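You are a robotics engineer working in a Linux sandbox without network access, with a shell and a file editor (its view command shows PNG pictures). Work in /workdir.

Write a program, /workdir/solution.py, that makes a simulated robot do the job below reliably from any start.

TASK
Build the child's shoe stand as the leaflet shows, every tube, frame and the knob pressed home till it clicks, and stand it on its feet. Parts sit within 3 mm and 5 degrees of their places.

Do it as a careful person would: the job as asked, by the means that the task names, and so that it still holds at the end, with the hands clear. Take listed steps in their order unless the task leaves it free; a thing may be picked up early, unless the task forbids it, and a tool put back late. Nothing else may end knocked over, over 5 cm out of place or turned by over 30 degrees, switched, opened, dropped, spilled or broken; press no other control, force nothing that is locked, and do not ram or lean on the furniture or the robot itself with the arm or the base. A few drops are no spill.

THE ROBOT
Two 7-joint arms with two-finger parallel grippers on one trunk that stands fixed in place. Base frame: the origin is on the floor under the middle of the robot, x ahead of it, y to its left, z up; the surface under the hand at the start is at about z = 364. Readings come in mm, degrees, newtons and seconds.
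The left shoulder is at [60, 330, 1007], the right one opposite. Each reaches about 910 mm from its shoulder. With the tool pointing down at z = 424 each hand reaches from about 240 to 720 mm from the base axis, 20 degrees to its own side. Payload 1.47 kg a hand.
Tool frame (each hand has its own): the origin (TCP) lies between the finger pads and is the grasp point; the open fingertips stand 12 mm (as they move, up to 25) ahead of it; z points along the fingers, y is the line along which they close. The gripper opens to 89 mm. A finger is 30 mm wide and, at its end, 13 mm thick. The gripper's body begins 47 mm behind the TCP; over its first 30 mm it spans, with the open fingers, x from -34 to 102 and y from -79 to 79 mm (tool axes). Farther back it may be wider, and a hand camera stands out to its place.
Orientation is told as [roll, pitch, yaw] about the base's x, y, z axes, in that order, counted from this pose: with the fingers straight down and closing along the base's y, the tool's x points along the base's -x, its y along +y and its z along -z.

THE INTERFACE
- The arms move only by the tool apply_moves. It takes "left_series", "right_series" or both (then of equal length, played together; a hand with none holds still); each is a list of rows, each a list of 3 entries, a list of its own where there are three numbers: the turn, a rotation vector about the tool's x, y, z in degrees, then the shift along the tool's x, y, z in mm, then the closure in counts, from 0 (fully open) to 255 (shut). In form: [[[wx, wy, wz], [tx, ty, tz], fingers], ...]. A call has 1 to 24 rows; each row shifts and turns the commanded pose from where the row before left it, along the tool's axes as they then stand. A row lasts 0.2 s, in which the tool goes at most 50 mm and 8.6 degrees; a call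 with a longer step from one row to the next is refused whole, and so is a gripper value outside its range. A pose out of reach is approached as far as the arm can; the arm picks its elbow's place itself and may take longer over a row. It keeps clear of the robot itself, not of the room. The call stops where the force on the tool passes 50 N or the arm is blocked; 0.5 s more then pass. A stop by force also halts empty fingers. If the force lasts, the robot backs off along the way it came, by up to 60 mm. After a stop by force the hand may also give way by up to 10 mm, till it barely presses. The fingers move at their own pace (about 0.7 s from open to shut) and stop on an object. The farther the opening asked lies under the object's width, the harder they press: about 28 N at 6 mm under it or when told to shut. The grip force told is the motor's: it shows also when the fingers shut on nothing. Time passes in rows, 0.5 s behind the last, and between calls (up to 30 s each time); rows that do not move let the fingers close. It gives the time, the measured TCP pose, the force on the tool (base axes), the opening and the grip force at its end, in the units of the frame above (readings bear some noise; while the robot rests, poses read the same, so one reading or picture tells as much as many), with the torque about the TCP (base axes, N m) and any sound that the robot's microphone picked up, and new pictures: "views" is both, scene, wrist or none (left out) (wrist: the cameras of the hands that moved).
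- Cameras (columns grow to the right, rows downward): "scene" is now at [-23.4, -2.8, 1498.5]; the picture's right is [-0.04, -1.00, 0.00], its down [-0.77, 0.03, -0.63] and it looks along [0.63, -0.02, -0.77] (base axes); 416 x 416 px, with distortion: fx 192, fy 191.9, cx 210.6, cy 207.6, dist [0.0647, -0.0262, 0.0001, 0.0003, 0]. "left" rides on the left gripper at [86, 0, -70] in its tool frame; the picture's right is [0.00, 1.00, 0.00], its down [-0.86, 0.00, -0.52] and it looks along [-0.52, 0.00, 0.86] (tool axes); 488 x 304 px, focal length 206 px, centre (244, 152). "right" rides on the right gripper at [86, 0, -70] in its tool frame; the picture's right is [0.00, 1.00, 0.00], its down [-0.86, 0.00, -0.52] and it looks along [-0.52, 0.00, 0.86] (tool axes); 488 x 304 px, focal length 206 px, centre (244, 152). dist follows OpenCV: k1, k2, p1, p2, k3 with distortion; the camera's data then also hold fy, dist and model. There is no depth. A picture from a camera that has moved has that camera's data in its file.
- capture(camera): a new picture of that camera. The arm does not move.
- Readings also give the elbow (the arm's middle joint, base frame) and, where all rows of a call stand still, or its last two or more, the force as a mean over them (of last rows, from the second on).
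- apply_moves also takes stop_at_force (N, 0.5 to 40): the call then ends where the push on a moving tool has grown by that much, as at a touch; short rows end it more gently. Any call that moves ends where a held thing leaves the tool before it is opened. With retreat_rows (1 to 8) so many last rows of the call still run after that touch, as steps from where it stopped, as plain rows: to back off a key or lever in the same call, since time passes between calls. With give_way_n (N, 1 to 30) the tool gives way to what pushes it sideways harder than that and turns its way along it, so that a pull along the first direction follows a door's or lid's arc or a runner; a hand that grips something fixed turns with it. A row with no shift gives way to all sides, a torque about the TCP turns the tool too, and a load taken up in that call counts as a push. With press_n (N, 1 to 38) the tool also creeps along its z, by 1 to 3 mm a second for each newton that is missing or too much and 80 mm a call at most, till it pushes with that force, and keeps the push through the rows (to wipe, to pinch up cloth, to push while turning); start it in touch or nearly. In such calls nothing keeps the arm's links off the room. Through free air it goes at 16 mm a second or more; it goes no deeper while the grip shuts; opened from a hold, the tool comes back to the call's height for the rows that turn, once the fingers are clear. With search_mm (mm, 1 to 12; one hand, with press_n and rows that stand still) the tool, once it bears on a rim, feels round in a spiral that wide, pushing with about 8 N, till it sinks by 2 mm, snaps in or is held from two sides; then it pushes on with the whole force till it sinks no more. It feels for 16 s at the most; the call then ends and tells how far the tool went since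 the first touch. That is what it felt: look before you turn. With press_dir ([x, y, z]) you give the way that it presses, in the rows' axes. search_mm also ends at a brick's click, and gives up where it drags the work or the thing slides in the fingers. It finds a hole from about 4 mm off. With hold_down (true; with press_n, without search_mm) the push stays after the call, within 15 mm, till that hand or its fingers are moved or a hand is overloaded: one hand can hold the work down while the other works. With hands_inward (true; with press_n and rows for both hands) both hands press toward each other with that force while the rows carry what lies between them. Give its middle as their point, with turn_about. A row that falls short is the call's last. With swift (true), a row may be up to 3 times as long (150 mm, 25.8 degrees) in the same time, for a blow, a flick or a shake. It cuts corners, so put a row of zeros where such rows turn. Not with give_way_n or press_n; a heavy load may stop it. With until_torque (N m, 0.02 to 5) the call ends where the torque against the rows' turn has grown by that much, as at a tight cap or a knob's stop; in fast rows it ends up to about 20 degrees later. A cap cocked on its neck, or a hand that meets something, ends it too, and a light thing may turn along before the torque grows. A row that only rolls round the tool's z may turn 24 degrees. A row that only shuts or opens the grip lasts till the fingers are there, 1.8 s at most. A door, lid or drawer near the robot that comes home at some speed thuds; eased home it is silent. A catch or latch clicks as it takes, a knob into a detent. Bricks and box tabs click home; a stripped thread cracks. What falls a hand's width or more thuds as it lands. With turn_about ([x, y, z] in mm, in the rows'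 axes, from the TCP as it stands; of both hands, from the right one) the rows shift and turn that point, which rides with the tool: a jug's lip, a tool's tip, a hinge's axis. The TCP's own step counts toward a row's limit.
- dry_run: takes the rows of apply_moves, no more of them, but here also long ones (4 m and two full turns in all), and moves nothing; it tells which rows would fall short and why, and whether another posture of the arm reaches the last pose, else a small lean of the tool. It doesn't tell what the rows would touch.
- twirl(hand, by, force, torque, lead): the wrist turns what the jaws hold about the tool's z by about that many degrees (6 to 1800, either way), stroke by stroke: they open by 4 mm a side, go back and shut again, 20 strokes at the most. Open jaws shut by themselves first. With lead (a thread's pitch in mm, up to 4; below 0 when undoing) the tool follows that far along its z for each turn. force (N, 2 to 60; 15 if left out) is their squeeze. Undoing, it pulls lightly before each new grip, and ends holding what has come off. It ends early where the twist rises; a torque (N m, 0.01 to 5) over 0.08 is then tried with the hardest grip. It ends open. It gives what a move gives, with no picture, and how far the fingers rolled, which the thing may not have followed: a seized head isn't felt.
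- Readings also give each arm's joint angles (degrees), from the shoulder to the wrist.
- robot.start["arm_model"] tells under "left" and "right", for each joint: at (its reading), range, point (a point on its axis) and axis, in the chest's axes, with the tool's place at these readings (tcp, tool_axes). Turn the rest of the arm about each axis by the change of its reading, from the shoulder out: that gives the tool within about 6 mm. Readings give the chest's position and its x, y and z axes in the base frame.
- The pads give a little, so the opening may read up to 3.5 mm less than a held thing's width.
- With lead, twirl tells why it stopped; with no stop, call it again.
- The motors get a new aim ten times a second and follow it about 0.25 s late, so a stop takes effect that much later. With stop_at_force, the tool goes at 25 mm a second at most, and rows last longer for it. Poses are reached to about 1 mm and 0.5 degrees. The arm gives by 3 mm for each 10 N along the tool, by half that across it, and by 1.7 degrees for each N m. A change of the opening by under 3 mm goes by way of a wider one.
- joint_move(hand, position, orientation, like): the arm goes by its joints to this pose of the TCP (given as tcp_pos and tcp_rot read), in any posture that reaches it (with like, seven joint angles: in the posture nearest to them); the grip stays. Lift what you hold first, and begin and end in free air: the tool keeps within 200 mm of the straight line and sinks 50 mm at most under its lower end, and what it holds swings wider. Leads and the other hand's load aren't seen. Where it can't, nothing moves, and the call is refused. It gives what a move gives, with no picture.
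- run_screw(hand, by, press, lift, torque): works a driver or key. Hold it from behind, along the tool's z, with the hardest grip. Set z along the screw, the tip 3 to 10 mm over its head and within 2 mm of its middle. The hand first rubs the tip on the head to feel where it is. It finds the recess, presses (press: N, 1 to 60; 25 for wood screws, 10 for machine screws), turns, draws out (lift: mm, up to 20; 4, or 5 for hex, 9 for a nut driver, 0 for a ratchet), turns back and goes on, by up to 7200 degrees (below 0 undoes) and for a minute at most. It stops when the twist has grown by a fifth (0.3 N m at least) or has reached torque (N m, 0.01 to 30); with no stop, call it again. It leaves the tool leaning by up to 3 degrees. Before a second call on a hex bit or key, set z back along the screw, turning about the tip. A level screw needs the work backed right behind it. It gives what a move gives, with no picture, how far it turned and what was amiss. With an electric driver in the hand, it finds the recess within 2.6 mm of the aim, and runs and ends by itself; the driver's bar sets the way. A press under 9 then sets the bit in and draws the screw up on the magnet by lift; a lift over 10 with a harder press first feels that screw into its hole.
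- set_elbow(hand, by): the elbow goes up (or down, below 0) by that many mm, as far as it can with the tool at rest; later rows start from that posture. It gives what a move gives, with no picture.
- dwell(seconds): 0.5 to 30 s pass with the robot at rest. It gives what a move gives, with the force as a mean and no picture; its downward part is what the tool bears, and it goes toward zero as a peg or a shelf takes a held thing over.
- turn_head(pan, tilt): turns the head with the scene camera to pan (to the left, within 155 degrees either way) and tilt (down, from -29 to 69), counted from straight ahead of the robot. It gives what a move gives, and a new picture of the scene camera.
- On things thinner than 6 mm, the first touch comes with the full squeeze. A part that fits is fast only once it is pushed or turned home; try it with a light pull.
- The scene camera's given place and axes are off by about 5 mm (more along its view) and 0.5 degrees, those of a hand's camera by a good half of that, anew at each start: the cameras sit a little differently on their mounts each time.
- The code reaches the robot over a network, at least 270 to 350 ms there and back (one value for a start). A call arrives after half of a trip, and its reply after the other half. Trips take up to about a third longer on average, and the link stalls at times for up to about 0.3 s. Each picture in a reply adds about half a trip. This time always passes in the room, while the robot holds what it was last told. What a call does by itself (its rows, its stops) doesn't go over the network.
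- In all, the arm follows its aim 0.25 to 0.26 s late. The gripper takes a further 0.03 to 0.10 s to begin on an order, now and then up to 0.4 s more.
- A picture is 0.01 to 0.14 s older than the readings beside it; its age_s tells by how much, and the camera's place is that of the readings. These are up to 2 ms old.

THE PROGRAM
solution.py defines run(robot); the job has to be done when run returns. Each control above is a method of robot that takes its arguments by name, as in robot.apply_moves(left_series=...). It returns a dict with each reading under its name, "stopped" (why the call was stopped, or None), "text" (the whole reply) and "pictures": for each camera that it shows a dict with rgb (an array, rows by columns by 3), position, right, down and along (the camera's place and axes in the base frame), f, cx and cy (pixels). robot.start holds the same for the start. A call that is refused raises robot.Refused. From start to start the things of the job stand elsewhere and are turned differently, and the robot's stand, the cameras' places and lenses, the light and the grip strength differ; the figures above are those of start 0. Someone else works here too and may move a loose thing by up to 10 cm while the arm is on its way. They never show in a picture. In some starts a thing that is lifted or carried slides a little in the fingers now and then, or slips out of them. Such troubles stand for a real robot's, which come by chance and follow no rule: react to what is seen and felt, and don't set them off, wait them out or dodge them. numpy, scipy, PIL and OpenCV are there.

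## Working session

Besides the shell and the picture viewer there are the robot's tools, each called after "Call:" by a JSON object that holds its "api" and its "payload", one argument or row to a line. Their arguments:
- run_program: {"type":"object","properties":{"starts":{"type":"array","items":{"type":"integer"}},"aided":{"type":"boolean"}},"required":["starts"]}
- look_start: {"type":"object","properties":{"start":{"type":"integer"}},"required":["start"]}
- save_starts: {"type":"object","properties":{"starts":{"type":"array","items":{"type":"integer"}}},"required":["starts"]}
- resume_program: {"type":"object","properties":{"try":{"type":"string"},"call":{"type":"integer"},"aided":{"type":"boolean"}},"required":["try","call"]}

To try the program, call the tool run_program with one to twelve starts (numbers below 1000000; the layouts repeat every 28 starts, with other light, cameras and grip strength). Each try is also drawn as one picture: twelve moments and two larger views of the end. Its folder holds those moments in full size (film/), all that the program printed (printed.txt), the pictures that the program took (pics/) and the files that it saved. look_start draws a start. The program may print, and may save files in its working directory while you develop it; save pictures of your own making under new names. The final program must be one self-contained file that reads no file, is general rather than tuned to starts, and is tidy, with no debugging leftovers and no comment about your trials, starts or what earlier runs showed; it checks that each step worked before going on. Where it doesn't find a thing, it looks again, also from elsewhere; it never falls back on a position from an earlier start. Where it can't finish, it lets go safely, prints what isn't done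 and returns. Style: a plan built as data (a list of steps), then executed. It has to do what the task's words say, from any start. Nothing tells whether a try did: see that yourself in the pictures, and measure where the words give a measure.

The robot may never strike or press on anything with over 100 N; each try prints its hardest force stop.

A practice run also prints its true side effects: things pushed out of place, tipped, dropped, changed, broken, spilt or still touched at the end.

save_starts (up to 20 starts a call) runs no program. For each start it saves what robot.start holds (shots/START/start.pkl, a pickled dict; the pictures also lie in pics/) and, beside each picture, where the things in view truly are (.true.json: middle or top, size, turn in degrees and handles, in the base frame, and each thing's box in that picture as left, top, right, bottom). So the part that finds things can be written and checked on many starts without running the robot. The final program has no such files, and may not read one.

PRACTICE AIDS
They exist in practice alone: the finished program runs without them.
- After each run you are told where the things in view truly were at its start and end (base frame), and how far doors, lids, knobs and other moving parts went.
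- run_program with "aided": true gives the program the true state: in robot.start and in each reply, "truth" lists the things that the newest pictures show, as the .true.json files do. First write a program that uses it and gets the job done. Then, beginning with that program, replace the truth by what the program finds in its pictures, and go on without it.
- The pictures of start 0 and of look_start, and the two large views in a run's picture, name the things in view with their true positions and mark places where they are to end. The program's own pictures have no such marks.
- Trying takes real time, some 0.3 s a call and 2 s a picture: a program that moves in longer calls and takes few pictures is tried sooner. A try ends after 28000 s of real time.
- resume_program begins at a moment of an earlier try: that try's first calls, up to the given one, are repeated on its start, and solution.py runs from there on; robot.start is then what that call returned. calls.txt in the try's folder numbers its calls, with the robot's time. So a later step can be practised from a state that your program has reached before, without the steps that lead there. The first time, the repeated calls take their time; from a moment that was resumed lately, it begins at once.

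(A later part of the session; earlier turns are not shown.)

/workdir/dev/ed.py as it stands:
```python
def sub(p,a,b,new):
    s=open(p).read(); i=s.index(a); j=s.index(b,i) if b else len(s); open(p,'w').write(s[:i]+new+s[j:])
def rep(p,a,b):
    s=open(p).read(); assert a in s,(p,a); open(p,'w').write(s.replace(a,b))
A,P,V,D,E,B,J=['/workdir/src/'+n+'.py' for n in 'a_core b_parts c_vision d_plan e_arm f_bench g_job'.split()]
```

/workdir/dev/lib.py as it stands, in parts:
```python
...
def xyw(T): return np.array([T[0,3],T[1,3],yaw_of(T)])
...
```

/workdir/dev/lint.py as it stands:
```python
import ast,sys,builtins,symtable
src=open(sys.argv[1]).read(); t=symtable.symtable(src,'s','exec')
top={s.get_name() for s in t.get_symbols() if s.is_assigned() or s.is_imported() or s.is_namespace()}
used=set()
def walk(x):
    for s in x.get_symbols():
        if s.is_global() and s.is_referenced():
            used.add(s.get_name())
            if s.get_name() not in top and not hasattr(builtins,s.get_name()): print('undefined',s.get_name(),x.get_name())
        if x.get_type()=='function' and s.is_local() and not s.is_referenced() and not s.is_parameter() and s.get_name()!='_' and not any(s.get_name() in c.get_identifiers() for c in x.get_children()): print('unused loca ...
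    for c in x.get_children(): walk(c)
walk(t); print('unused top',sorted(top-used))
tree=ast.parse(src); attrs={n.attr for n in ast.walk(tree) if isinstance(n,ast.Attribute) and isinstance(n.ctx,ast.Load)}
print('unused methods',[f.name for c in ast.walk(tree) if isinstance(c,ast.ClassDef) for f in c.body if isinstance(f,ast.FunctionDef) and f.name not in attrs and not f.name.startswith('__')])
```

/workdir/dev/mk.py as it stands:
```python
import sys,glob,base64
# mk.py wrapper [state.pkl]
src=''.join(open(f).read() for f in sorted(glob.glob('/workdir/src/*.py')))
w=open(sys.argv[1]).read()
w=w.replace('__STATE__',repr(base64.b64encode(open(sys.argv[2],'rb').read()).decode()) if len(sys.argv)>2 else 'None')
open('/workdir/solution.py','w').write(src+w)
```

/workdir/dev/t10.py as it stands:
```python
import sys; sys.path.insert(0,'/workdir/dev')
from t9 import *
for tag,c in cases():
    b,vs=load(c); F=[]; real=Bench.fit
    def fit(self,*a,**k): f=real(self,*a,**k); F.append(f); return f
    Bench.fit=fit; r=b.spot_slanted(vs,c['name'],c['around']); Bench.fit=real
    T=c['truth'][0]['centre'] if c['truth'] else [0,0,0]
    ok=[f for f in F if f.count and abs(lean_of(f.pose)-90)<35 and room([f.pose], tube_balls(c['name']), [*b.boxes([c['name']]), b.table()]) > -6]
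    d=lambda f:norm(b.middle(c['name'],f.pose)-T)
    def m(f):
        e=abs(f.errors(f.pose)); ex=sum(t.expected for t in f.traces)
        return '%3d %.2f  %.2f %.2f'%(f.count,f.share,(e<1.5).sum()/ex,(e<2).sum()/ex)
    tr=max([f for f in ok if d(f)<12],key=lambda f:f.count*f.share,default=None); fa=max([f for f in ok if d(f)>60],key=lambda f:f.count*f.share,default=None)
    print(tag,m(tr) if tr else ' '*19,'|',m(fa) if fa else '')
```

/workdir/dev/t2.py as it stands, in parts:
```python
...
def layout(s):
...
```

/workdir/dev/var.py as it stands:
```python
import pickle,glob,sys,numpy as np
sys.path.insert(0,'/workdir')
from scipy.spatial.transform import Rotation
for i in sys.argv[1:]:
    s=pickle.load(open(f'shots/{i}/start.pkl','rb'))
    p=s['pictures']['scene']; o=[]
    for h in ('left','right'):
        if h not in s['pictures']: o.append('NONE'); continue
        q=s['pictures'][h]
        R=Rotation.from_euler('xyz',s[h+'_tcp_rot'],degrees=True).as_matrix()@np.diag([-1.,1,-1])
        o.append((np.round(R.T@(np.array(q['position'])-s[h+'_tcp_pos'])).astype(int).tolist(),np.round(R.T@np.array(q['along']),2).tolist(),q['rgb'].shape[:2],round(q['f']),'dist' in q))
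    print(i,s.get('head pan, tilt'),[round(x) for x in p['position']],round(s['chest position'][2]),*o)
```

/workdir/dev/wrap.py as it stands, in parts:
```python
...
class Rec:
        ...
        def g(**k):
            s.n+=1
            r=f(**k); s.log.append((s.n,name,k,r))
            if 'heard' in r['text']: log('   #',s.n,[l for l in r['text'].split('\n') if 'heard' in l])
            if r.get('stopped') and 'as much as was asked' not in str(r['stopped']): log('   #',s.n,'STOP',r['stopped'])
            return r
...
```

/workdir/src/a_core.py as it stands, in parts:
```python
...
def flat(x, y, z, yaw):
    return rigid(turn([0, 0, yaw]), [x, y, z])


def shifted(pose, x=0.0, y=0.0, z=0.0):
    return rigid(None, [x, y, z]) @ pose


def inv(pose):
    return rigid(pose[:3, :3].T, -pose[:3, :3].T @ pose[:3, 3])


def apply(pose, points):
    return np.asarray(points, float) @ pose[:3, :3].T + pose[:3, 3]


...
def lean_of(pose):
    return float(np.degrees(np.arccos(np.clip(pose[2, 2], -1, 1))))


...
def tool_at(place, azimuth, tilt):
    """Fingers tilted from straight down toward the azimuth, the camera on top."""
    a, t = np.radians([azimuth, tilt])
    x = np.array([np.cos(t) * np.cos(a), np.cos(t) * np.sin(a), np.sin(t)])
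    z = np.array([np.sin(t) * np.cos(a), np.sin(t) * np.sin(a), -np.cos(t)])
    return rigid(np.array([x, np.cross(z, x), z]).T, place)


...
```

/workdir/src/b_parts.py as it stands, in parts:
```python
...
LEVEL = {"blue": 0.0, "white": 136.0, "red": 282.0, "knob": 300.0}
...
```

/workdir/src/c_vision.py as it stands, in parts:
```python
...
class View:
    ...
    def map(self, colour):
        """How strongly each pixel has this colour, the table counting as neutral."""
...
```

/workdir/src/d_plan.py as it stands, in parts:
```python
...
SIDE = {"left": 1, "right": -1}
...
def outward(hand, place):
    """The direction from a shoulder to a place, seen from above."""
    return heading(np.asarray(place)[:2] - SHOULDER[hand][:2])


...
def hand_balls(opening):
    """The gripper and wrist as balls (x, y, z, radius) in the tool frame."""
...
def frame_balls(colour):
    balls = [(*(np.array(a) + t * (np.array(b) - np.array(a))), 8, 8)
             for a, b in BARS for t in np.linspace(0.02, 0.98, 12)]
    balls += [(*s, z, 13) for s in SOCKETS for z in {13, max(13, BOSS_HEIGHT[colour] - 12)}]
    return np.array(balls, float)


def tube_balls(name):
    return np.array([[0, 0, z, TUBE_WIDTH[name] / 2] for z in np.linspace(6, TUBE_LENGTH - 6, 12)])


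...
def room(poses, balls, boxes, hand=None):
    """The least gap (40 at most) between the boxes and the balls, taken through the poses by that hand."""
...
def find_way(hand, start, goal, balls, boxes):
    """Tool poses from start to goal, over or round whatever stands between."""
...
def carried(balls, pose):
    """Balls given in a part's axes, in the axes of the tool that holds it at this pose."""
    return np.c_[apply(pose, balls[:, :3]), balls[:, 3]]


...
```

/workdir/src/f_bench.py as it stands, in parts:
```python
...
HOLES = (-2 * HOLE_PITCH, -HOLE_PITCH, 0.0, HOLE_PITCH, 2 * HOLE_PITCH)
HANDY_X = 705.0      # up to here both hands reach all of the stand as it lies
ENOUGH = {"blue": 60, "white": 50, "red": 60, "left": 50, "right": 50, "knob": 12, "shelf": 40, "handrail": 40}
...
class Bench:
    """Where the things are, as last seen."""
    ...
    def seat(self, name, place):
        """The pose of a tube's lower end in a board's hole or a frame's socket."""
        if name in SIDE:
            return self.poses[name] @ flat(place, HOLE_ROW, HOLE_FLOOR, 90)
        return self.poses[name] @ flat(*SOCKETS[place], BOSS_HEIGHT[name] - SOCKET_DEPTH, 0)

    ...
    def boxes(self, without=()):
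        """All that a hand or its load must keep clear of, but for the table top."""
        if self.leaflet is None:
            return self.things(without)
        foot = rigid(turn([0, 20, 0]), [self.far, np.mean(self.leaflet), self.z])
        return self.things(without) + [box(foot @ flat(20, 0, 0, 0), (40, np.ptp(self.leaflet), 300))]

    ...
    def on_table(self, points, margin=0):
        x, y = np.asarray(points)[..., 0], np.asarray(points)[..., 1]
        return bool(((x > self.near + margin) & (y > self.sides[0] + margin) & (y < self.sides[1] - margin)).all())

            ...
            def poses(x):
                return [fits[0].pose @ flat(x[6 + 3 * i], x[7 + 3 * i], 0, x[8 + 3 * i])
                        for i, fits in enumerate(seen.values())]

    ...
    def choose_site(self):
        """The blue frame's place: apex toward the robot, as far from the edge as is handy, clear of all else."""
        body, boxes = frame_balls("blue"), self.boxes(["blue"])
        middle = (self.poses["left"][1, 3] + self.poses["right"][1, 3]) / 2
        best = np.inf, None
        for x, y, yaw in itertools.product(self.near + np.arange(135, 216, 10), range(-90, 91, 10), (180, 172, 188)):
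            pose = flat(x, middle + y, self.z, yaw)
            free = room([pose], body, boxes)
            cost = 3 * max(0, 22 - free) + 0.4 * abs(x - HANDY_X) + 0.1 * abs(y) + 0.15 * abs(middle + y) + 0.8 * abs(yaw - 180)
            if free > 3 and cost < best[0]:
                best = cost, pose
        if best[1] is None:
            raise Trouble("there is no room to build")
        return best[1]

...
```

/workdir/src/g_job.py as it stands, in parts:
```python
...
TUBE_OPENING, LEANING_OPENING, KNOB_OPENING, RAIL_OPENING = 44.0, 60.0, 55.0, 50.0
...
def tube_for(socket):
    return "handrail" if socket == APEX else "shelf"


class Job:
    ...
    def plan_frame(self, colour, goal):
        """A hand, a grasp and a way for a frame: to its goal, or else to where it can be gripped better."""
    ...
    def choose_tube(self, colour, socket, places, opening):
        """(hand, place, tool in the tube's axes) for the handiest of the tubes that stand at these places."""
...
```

```bash
cd /workdir && wc -l dev/t[1-8].py dev/t10.py dev/x?.py dev/geo.py dev/var.py; grep -l "choose_site" dev/*.py; cat dev/lib.py; cat $(grep -l "choose_site" dev/t*.py | tail -1) | cut -c1-220
```

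```text
   14 dev/t1.py
   27 dev/t2.py
    9 dev/t3.py
   13 dev/t4.py
   14 dev/t5.py
   23 dev/t6.py
   13 dev/t7.py
   28 dev/t8.py
   14 dev/t10.py
   44 dev/x1.py
   53 dev/x2.py
   32 dev/geo.py
   12 dev/var.py
  296 total
dev/fake.py
dev/t2.py
dev/t6.py
import glob,pickle,json,sys,time
exec(''.join(open(f).read() for f in sorted(glob.glob('/workdir/src/*.py'))))
np.set_printoptions(precision=2,suppress=True,linewidth=200)
def truth0(s):
    th={}
    for c in ('scene','left','right'):
        for t in json.load(open(f'/workdir/shots/{s}/pics/000_{c}.true.json'))['things']: th[(t['name'],tuple(t['centre']))]=t
    return list(th.values())
def xyw(T): return np.array([T[0,3],T[1,3],yaw_of(T)])
def draw(view,items,sc=2,blockers=()):
    im=cv2.resize(view.rgb.astype(np.uint8)[...,::-1],None,fx=sc,fy=sc,interpolation=cv2.INTER_CUBIC).copy()
    h=view.hidden(blockers)
    cs,_=cv2.findContours(cv2.resize(h.astype(np.uint8),None,fx=sc,fy=sc),0,1); cv2.drawContours(im,cs,-1,(255,0,255),1)
    for name,T in items:
        P,N=outline(view,SHAPES[name],T,h)
        for q in view.project(apply(T,P)): cv2.circle(im,tuple(((q+.5)*sc).astype(int)),0,(0,255,0),-1)
    return im
def tile(ims,cols,out='/workdir/dev/a.png'):
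    H=max(i.shape[0] for i in ims);W=max(i.shape[1] for i in ims)
    ims=[np.pad(i,((0,H-i.shape[0]),(0,W-i.shape[1]),(0,0))) for i in ims]
    while len(ims)%cols: ims.append(np.zeros((H,W,3),np.uint8))
    cv2.imwrite(out,np.vstack([np.hstack(ims[i:i+cols]) for i in range(0,len(ims),cols)]))
def log(*a): print(*[np.round(x,2) if isinstance(x,(float,np.ndarray,np.floating)) else x for x in a],flush=True)
def six(T): return np.r_[T[:3,3],Rotation.from_matrix(T[:3,:3]).as_euler('xyz',degrees=True)]
from t2 import *
def bench_for(s):
    b=Bench(); b.poses=layout(s); mid=(b.poses['left'][1,3]+b.poses['right'][1,3])/2
    b.near=560 if s==17 else 510; b.far=b.near+450; b.sides=(mid-545,mid+545); b.leaflet=(mid-210,mid+240)
    b.stock['left'][-94.]=HANDRAIL; b.stock['right'][94.]=HANDRAIL
    return b
if __name__=='__main__':
  for s in (map(int,sys.argv[1:]) if sys.argv[1:] else range(28)):
    job=Job.__new__(Job); b=job.bench=bench_for(s); t0=time.time(); out=f'{s} '
    try:
        site=b.choose_site()
        for c,order in (('blue',(0,1,2,3,4)),('white',(1,0,3,2,4)),('red',())):
            goal=shifted(site,z=LEVEL[c]); (h,g,way),end=job.plan_frame(c,goal)
            out+=f"| {h[0]} {desc(g,way)} {'' if end is goal else 'VIA'+str(xyw(end).round())} "
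            b.poses[c]=goal; b.built.append(c)
            for k in order:
                h,board,place,tool=job.choose_tube(c,k); out+=h[0]+board[0]+str(round(np.degrees(np.arccos(-tool[2,2]))))+' '
                w=b.stock[board].pop(place); T=b.hole(board,place)@tool
                G=shifted(b.seat(c,k)@flat(0,0,0,0),z=47); G=tool_at((G@tool)[:3,3],outward(h,G[:3,3]),np.degrees(np.arccos(-tool[2,2])))
                find_way(h,shifted(T,z=50),G,np.vstack([hand_balls(13),carried(tube_balls(w),inv(tool))]),b.boxes())
                b.filled[c].add(k)
    except Trouble as e: out+=' TROUBLE '+str(e)
    print(out.replace('bar ','').replace('tilt','t').replace('  ',' '),round(time.time()-t0),flush=True)
```

```bash
cd /workdir && sed -n 1,14p dev/t2.py | cut -c1-250; cat > dev/plan_all.py <<'E'
import sys; sys.path.insert(0,'/workdir/dev')
from t2 import *
def bench_for(s):
    b=Bench(); b.poses=layout(s); mid=(b.poses['left'][1,3]+b.poses['right'][1,3])/2
    b.near=560 if s==17 else 510; b.far=b.near+440; b.sides=(mid-545,mid+545); b.leaflet=(mid-210,mid+240)
    b.stock['left'][-94.]='handrail'; b.stock['right'][94.]='handrail'
    return b
if __name__=='__main__':
  for s in (map(int,sys.argv[1:]) if sys.argv[1:] else range(28)):
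    job=Job.__new__(Job); b=job.bench=bench_for(s); t0=time.time(); out=f'{s} '
    try:
        site=b.choose_site(); out+=str(xyw(site).round().astype(int))+' '
        for c,order in (('blue',(0,1,2,3,4)),('white',(1,0,3,2,4)),('red',())):
            goal=shifted(site,z=LEVEL[c]); (h,g,way),end=job.plan_frame(c,goal)
            out+=f"|{h[0]}({g[0,3]:.0f},{g[1,3]:.0f})t{180-lean_of(g):.0f} {'' if c!='red' else 'x%d'%min(w[0,3] for w in way)}{'' if end is goal else 'VIA'+str(xyw(end).round())} "
            b.poses[c]=goal; b.built.append(c)
            for k in order:
                h,place,tool=job.choose_tube(c,k,[(bd,p) for bd in SIDE for p,t in b.stock[bd].items() if t==tube_for(k)],TUBE_OPENING); tilt=180-lean_of(tool); out+=h[0]+place[0][0]+str(round(tilt))+' '
                T=b.seat(*place)@tool; w=b.stock[place[0]].pop(place[1])
                G=shifted(b.seat(c,k),z=47); G=tool_at((G@tool)[:3,3],outward(h,G[:3,3]),tilt)
                find_way(h,shifted(T,z=50),G,np.vstack([hand_balls(13),carried(tube_balls(w),inv(tool))]),b.boxes())
                b.filled[c].add(k)
    except Trouble as e: out+=' TROUBLE '+str(e)
    print(out,round(time.time()-t0),flush=True)
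E
(python dev/plan_all.py $(seq 0 13) > /tmp/p1 2>&1 &  python dev/plan_all.py $(seq 14 27) > /tmp/p2 2>&1; wait); cat /tmp/p1 /tmp/p2
```

```text
from lib import *
def layout(s):
    T=truth0(s); P={}
    for n in ('blue','white','red'):
        t=[t for t in T if n in t['name']][0]; P[n]=flat(*t['centre'][:2],740,t['yaw'])
    k=[t for t in T if 'knob' in t['name']][0]; P['knob']=flat(*k['centre'][:2],767,0)
    for t in T:
        if 'handrail' in t['name']:
            left=t['centre'][1]>0; P['left' if left else 'right']=flat(*t['centre'][:2],740,t['yaw'])@flat(94 if left else -94,-30,0,0)
    return P
def tubes(B): return [box(B@flat(u,30,5,0),(16,16,140)) for u in (-94,-47,0,47,94)]
def desc(g,way): return f"bar {np.round(g[:2,3])} az {heading(g[:3,1])+90:.0f} tilt {np.degrees(np.arccos(-g[2,2])):.0f} n{len(way)}"
if __name__=='__main__':
  rng=np.random.default_rng(0)
0 [ 705    0 -180] |l(35,-0)t20  ll40 ll30 ll25 ll25 ll25 |l(35,-1)t25  rr50 rr40 rr25 rr25 rr25 |r(-8,-78)t45 x705  5
1 [ 705   -9 -180] |l(35,-0)t20  ll40 ll30 ll25 ll25 ll25 |l(35,-0)t20  rr50 rr35 rr25 rr25 rr25 |r(35,4)t40 x705  5
2 [ 705  -82 -180] |r(35,-0)t15  ll55 ll35 ll25 ll25 ll25 |l(35,-4)t40  rr40 rr30 rr25 rr25 rr25 |r(-14,-78)t30 x705  5
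3 [ 705    4 -180] |r(35,-1)t25 VIA[660.  -1.  -3.] ll40 ll25 ll25 ll25 ll25 |l(35,-0)t20  rr50 rr40 rr25 rr25 rr25 |r(-8,-78)t45 x705  5
4 [ 705  -56 -180] |l(35,-1)t25  rr25 ll35 ll25 ll25 ll25 |l(35,-1)t30  rr40 rr35 rr25 ll30 rr25 |r(35,-1)t25 x840VIA[ 840. -291.  -88.]  6
5 [ 705  -50 -180] |l(35,-0)t20  rr25 ll35 ll25 ll25 ll25 |l(35,-1)t30  rr45 rr35 rr25 ll30 rr25 |r(35,2)t35 x685  6
6 [ 705    1 -180] |l(35,-0)t20  ll40 ll30 ll25 ll25 ll25 |l(35,-1)t25  rr50 rr40 rr25 rr25 rr25 |r(-8,-78)t45 x705  5
7 [ 705   -1 -180] |l(35,-0)t20  ll40 ll30 ll25 ll25 ll25 |l(-13,78)t35  rr50 rr40 rr25 rr25 rr25 |r(-11,-78)t40 x705  5
8 [ 645  -23 -172] |r(35,0)t20  ll25 ll25 ll25 ll25 ll25 |l(-14,78)t30  rr30 rr25 rr25 rr25 rr25 |r(-14,-78)t25 x565  5
9 [ 705  -83 -180] |r(35,-0)t15  ll60 ll35 ll25 ll25 ll25 |l(35,-2)t35  rr40 rr30 rr25 rr25 rr25 |r(35,-1)t30 x810VIA[ 810. -338.  -88.]  5
10 [ 705    7 -180] |l(35,-0)t20  ll40 ll25 ll25 ll25 ll25 |l(-14,78)t25  rr50 rr40 rr25 rr25 rr25 |r(35,-2)t35 x808VIA[ 840. -238. -150.]  6
11 [ 705   -6 -180] |l(35,-0)t20  ll40 ll30 ll25 ll25 ll25 |l(35,-0)t20  rr50 rr40 rr25 rr25 rr25 |r(-8,-78)t45 x705  5
12 [ 705    3 -180] |l(35,-0)t20  ll40 ll30 ll25 ll25 ll25 |l(35,-1)t30  rr50 rr40 rr25 rr25 rr25 |r(-8,-78)t45 x705  5
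13 [ 705    3 -180] |l(35,-0)t20  ll40 ll30 ll25 ll25 ll25 |l(35,-1)t25  rr50 rr40 rr25 rr25 rr25 |r(-8,-78)t45 x705  5
14 [ 705    1 -180] |l(35,-0)t20  ll40 ll30 ll25 ll25 ll25 |l(35,1)t30 VIA[840. 276.  89.] rr50 rr40 rr25 rr25 rr25 |r(35,4)t40 x705  6
15 [ 705    8 -180] |l(35,-0)t20  ll40 ll25 ll25 ll25 ll25 |l(35,-2)t35  rr50 rr40 rr25 rr25 rr25 |r(35,-1)t25 x810VIA[ 810. -277.  -85.]  6
16 [ 705   -8 -180] |l(35,-0)t20  ll40 ll30 ll25 ll25 ll25 |l(35,-0)t20  rr50 rr35 rr25 rr25 rr25 |r(35,4)t40 x705  5
17 [ 705  100 -180] |l(35,-0)t20  ll30 ll25 ll25 ll25 ll25 |l(35,-4)t40  lr30 rr50 rr35 rr25 rr25  TROUBLE no way was found for the red frame 22
18 [ 705   -1 -180] |l(35,-0)t20  ll40 ll30 ll25 ll25 ll25 |l(35,-0)t20  rr50 rr40 rr25 rr25 rr25 |r(-14,78)t30 x705  5
19 [ 705    1 -180] |l(35,-0)t20  ll40 ll30 ll25 ll25 ll25 |l(35,-0)t20  rr50 rr40 rr25 rr25 rr25 |r(35,-0)t20 x810VIA[ 810. -324. -109.]  6
20 [ 705  100 -180] |l(35,-0)t20  ll30 ll25 ll25 ll25 ll25 |l(35,-0)t20  lr30 rr50 rr35 rr25 rr25 |r(89,41)t35 x808VIA[ 840. -145. -149.]  6
21 [ 705    8 -180] |l(35,-0)t20  ll40 ll25 ll25 ll25 ll25 |l(35,-0)t20  rr50 rr40 rr25 rr25 rr25 |r(35,-1)t25 x810VIA[ 810. -237.  -87.]  5
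22 [ 705   -2 -180] |l(35,-0)t20  ll40 ll30 ll25 ll25 ll25 |l(-14,78)t30  rr50 rr40 rr25 rr25 rr25 |r(35,4)t40 x705  5
23 [ 705  -63 -180] |l(35,-1)t25  ll50 ll35 ll25 ll25 ll25 |l(35,1)t25 VIA[810. 222.  83.] rr40 rr35 rr25 rr25 rr25 |r(90,39)t40 x705  6
24 [ 705   42 -180] |l(35,-0)t20  ll35 ll25 ll25 ll25 ll25 |l(-14,78)t25  rr55 rr40 rr30 rr25 rr25 |r(35,-4)t40 x833VIA[ 840. -193. -145.]  5
25 [ 705    6 -180] |l(35,-0)t20  ll40 ll25 ll25 ll25 ll25 |l(-14,78)t30  rr50 rr40 rr25 rr25 rr25 |r(35,7)t45 x705  4
26 [ 705  -76 -180] |l(35,-1)t25  ll55 ll35 ll25 ll25 ll25 |l(35,-4)t40  rr40 rr30 rr25 rr25 rr25 |r(-14,-78)t30 x705  4
27 [ 705  -70 -180] |r(35,-0)t10  ll55 ll35 ll25 ll25 ll25 |l(35,-2)t35  rr40 rr35 rr25 rr25 rr25 |r(35,-1)t30 x810VIA[ 810. -295.  -88.]  5
```

```bash
cd /workdir && cat > /tmp/pa.py <<'E'
import sys; hx=float(sys.argv[1]); sys.argv=sys.argv[:1]
src=open('/workdir/dev/plan_all.py').read().replace("from t2 import *","import glob\nexec(open('/workdir/dev/lib.py').read())\nexec(open('/workdir/dev/t2.py').read().split('if __name__')[0].replace('from lib import *',''))\nHANDY_X=%f"%hx)
exec(src)
E
python - <<'E'
import sys; sys.path.insert(0,'/workdir/dev')
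from ed import *
rep(B,'''            cost = 3 * max(0, 22 - free) + 0.4 * abs(x - HANDY_X) + 0.1 * abs(y) + 0.15 * abs(middle + y) + 0.8 * abs(yaw - 180)
''','''            cost = 3 * max(0, 22 - free) + 0.4 * abs(x + 0.4 * abs(middle + y) - HANDY_X) \\
                + 0.1 * abs(y) + 0.15 * abs(middle + y) + 0.8 * abs(yaw - 180)
''')
E
(python /tmp/pa.py 645 > /tmp/p1 2>&1 & python /tmp/pa.py 695 > /tmp/p2 2>&1; wait); for f in /tmp/p1 /tmp/p2; do echo $f $(grep -o VIA $f | wc -l) $(grep -c TROUBLE $f); done; sed 's/ [lr][lr][0-9][0-9]//g' /tmp/p1 | cut -c1-120 > /tmp/q1;  cat /tmp/q1 | grep "VIA\|^17\|^20"; cat /tmp/p2 | sed 's/ [lr][lr][23][0-9]//g'
```

```text
/tmp/p1 6 0
/tmp/p2 12 0
9 [ 645  -53 -180] |r(35,-0)t20  |l(35,-2)t35  |r(35,-1)t30 x840VIA[ 840. -338.  -88.]  5
14 [ 645    1 -180] |l(35,-0)t20  |l(35,1)t30 VIA[840. 276.  89.] |r(35,0)t20 x645  5
17 [ 695  100 -180] |l(35,-0)t20  |l(35,-4)t40  |r(35,-11)t55 x852VIA[ 890. -175. -124.]  14
20 [ 645  100 -180] |l(35,-0)t20  |l(35,-0)t20  |r(89,41)t35 x808VIA[ 840. -145. -149.]  7
23 [ 645  -63 -180] |r(35,-0)t20  |l(35,1)t25 VIA[810. 262.  83.] |r(90,39)t40 x645  5
27 [ 645  -40 -180] |r(35,-0)t20  |l(35,-2)t35  |r(35,-1)t30 x840VIA[ 840. -295.  -88.]  5
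0 [ 695    0 -180] |l(35,-0)t20  |l(35,-1)t25  rr45 |r(-11,-78)t40 x695  5
1 [ 665  -19 -180] |l(35,-0)t20  |l(35,-0)t20  |r(35,1)t25 x665  5
2 [ 675  -52 -180] |r(35,-0)t20  ll40 |l(35,-4)t40  |r(-14,-78)t25 x675  5
3 [ 695    4 -180] |r(35,-1)t25 VIA[660.  -1.  -3.] |l(35,-0)t20  rr45 |r(-8,-78)t45 x695  8
4 [ 675  -46 -180] |l(35,-1)t25  ll40 |l(35,-1)t30  |r(-14,-78)t25 x675  5
5 [ 675  -50 -180] |l(35,-0)t20  ll40 |l(35,-1)t30  |r(35,1)t25 x675  5
6 [ 695    1 -180] |l(35,-0)t20  |l(35,-1)t25  rr45 |r(-11,-78)t40 x695  5
7 [ 695   -1 -180] |l(35,-0)t20  |l(-14,78)t30  rr45 |r(-11,-78)t40 x695  5
8 [ 645  -23 -172] |r(35,0)t20  |l(-14,78)t30  |r(-14,-78)t25 x565  5
9 [ 665  -73 -180] |r(35,-0)t20  ll40 |l(35,-2)t35  |r(35,-1)t30 x840VIA[ 840. -338.  -88.]  5
10 [ 695    7 -180] |l(35,-0)t20  |l(-14,78)t25  rr45 |r(35,-2)t35 x808VIA[ 840. -238. -150.]  6
11 [ 695   -6 -180] |l(35,-0)t20  |l(35,-0)t20  rr45 |r(-11,-78)t40 x695  5
12 [ 695    3 -180] |l(35,-0)t20  |l(35,-1)t30  rr45 |r(-8,-78)t45 x695  5
13 [ 695    3 -180] |l(35,-0)t20  |l(35,-1)t25  rr45 |r(-11,-78)t40 x695  5
14 [ 695    1 -180] |l(35,-0)t20  |l(35,1)t30 VIA[840. 276.  89.] rr45 |r(35,4)t40 x695  5
15 [ 695    8 -180] |l(35,-0)t20  |l(35,-2)t35  rr45 |r(35,-1)t25 x810VIA[ 810. -277.  -85.]  6
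16 [ 695    2 -180] |l(35,-0)t20  |l(35,-0)t20  rr45 |r(35,4)t40 x695  5
17 [ 695  100 -180] |l(35,-0)t20  |l(35,-4)t40  rr45 |r(35,-11)t55 x852VIA[ 890. -175. -124.]  14
18 [ 695   -1 -180] |l(35,-0)t20  |l(35,-0)t20  rr45 |r(-14,78)t30 x695  5
19 [ 695    1 -180] |l(35,-0)t20  |l(35,-0)t20  rr45 |r(35,-0)t20 x810VIA[ 810. -324. -109.]  6
20 [ 655  100 -180] |l(35,-0)t20  |l(35,-0)t20  rr40 |r(89,41)t35 x808VIA[ 840. -145. -149.]  6
21 [ 695    8 -180] |l(35,-0)t20  |l(35,-0)t20  rr45 |r(35,-1)t25 x810VIA[ 810. -237.  -87.]  5
22 [ 695   -2 -180] |l(35,-0)t20  |l(-14,78)t30  rr45 |r(35,4)t40 x695  5
23 [ 665  -73 -180] |r(35,-0)t20  ll40 |l(35,1)t25 VIA[810. 262.  83.] |r(90,39)t40 x665  5
24 [ 675   52 -180] |l(35,-0)t20  |l(35,0)t15  rr50 |r(35,-4)t40 x833VIA[ 840. -193. -145.]  6
25 [ 695    6 -180] |l(35,-0)t20  |l(-14,78)t30  rr45 |r(35,4)t40 x695  5
26 [ 675  -46 -180] |r(35,-0)t20  ll40 |l(35,-4)t40  |r(-14,-78)t30 x675  5
27 [ 675  -50 -180] |r(35,-0)t20  ll40 |l(35,-2)t35  |r(35,-1)t30 x840VIA[ 840. -295.  -88.]  5
```

```bash
cd /workdir && sed -i 's/^HANDY_X = 705.0 /HANDY_X = 695.0 /' src/f_bench.py && cat > dev/plan_moved.py <<'E'
import sys; sys.path.insert(0,'/workdir/dev')
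from plan_all import *
for s in map(int,sys.argv[2:]):
    rng=np.random.default_rng(s); out=f'{s} '
    for rep in range(int(sys.argv[1])):
        job=Job.__new__(Job); b=job.bench=bench_for(s); site=b.choose_site(); c=('white','red','red')[rep%3]
        b.poses['blue']=site; b.built=['blue']; b.filled['blue']=set(range(5)); b.stock['left']={}
        if c=='red': b.poses['white']=shifted(site,z=136); b.built.append('white'); b.filled['white']=set(range(5)); b.stock['right']={}
        p0=b.poses[c]
        for _ in range(100):
            a=rng.uniform(0,7); r=rng.uniform(40,100); p=shifted(p0,r*np.cos(a),r*np.sin(a))@flat(0,0,0,rng.uniform(-25,25)); pts=apply(p,frame_balls(c)[:,:3])
            if room([p],frame_balls(c),b.boxes([c]))>3 and b.on_table(pts,10) and pts[:,0].max()<b.near+520: break
        b.poses[c]=p; t0=time.time(); goal=shifted(site,z=LEVEL[c])
        try:
            (h,g,way),end=job.plan_frame(c,goal); out+=f" {c[0]}{'' if end is goal else 'V'}{time.time()-t0:.0f}"
        except Trouble as e: out+=f' {c[0]}FAIL{xyw(p).round()}{time.time()-t0:.0f}'
    print(out,flush=True)
E
(python dev/plan_moved.py 6 $(seq 0 13) > /tmp/p1 2>&1 &  python dev/plan_moved.py 6 $(seq 14 27) > /tmp/p2 2>&1; wait); cat /tmp/p1 /tmp/p2
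```

```text
0  w0 rV1 r0 w0 r0 r0
1  w0 r0 r0 w0 r0 r0
2  w0 r0 rV1 w0 rV1 r0
3  w0 r0 r0 w0 r0 rV1
4  w0 r0 r0 w0 rV0 rV1
5  w0 r0 r0 w0 r0 r0
6  w0 rV0 rV1 w0 rV0 rV1
7  w0 r0 rV1 wV0 rV1 rV1
8  w0 r0 r0 w0 r0 r0
9  w0 rV1 r0 w0 r0 rV1
10  wV1 r0 rV1 wV2 rV1 rV2
11  w0 rV1 rV1 w0 rV1 r0
12  w0 rV0 rV1 w0 r0 r0
13  w0 r0 r0 w0 r0 rV1
14  wV1 r0 r0 w0 r0 r0
15  w0 rV1 rV1 w0 r0 rV1
16  w0 r0 r0 w0 r0 r0
17  w0 rV9 rV5 w0 rV8 rV5
18  w0 r0 r0 w0 r0 r0
19  w0 rV1 rV0 w0 rV1 rV1
20  w0 r0 rV1 w0 rV1 r0
21  w0 r0 rV2 w0 rV1 r0
22  w0 r0 r0 w0 r0 r0
23  wV1 r0 rV1 w0 rV2 rV0
24  w0 r0 rV1 w0 rV1 rV1
25  w0 r0 r0 w0 r0 r0
26  w0 r0 rV0 w0 rV1 r0
27  w0 r0 r0 w0 rV0 rV1
```

```bash
cd /workdir && python dev/mk.py dev/wrap.py && python dev/lint.py solution.py | head
```

```text
unused local side bar
unused local angles drum
unused local side finger_pieces
unused local span __init__
unused local elbow arm_balls
unused local x standing_place
unused local target views_of
unused local spin aim
unused local places grasp
unused local middle see_stand
```

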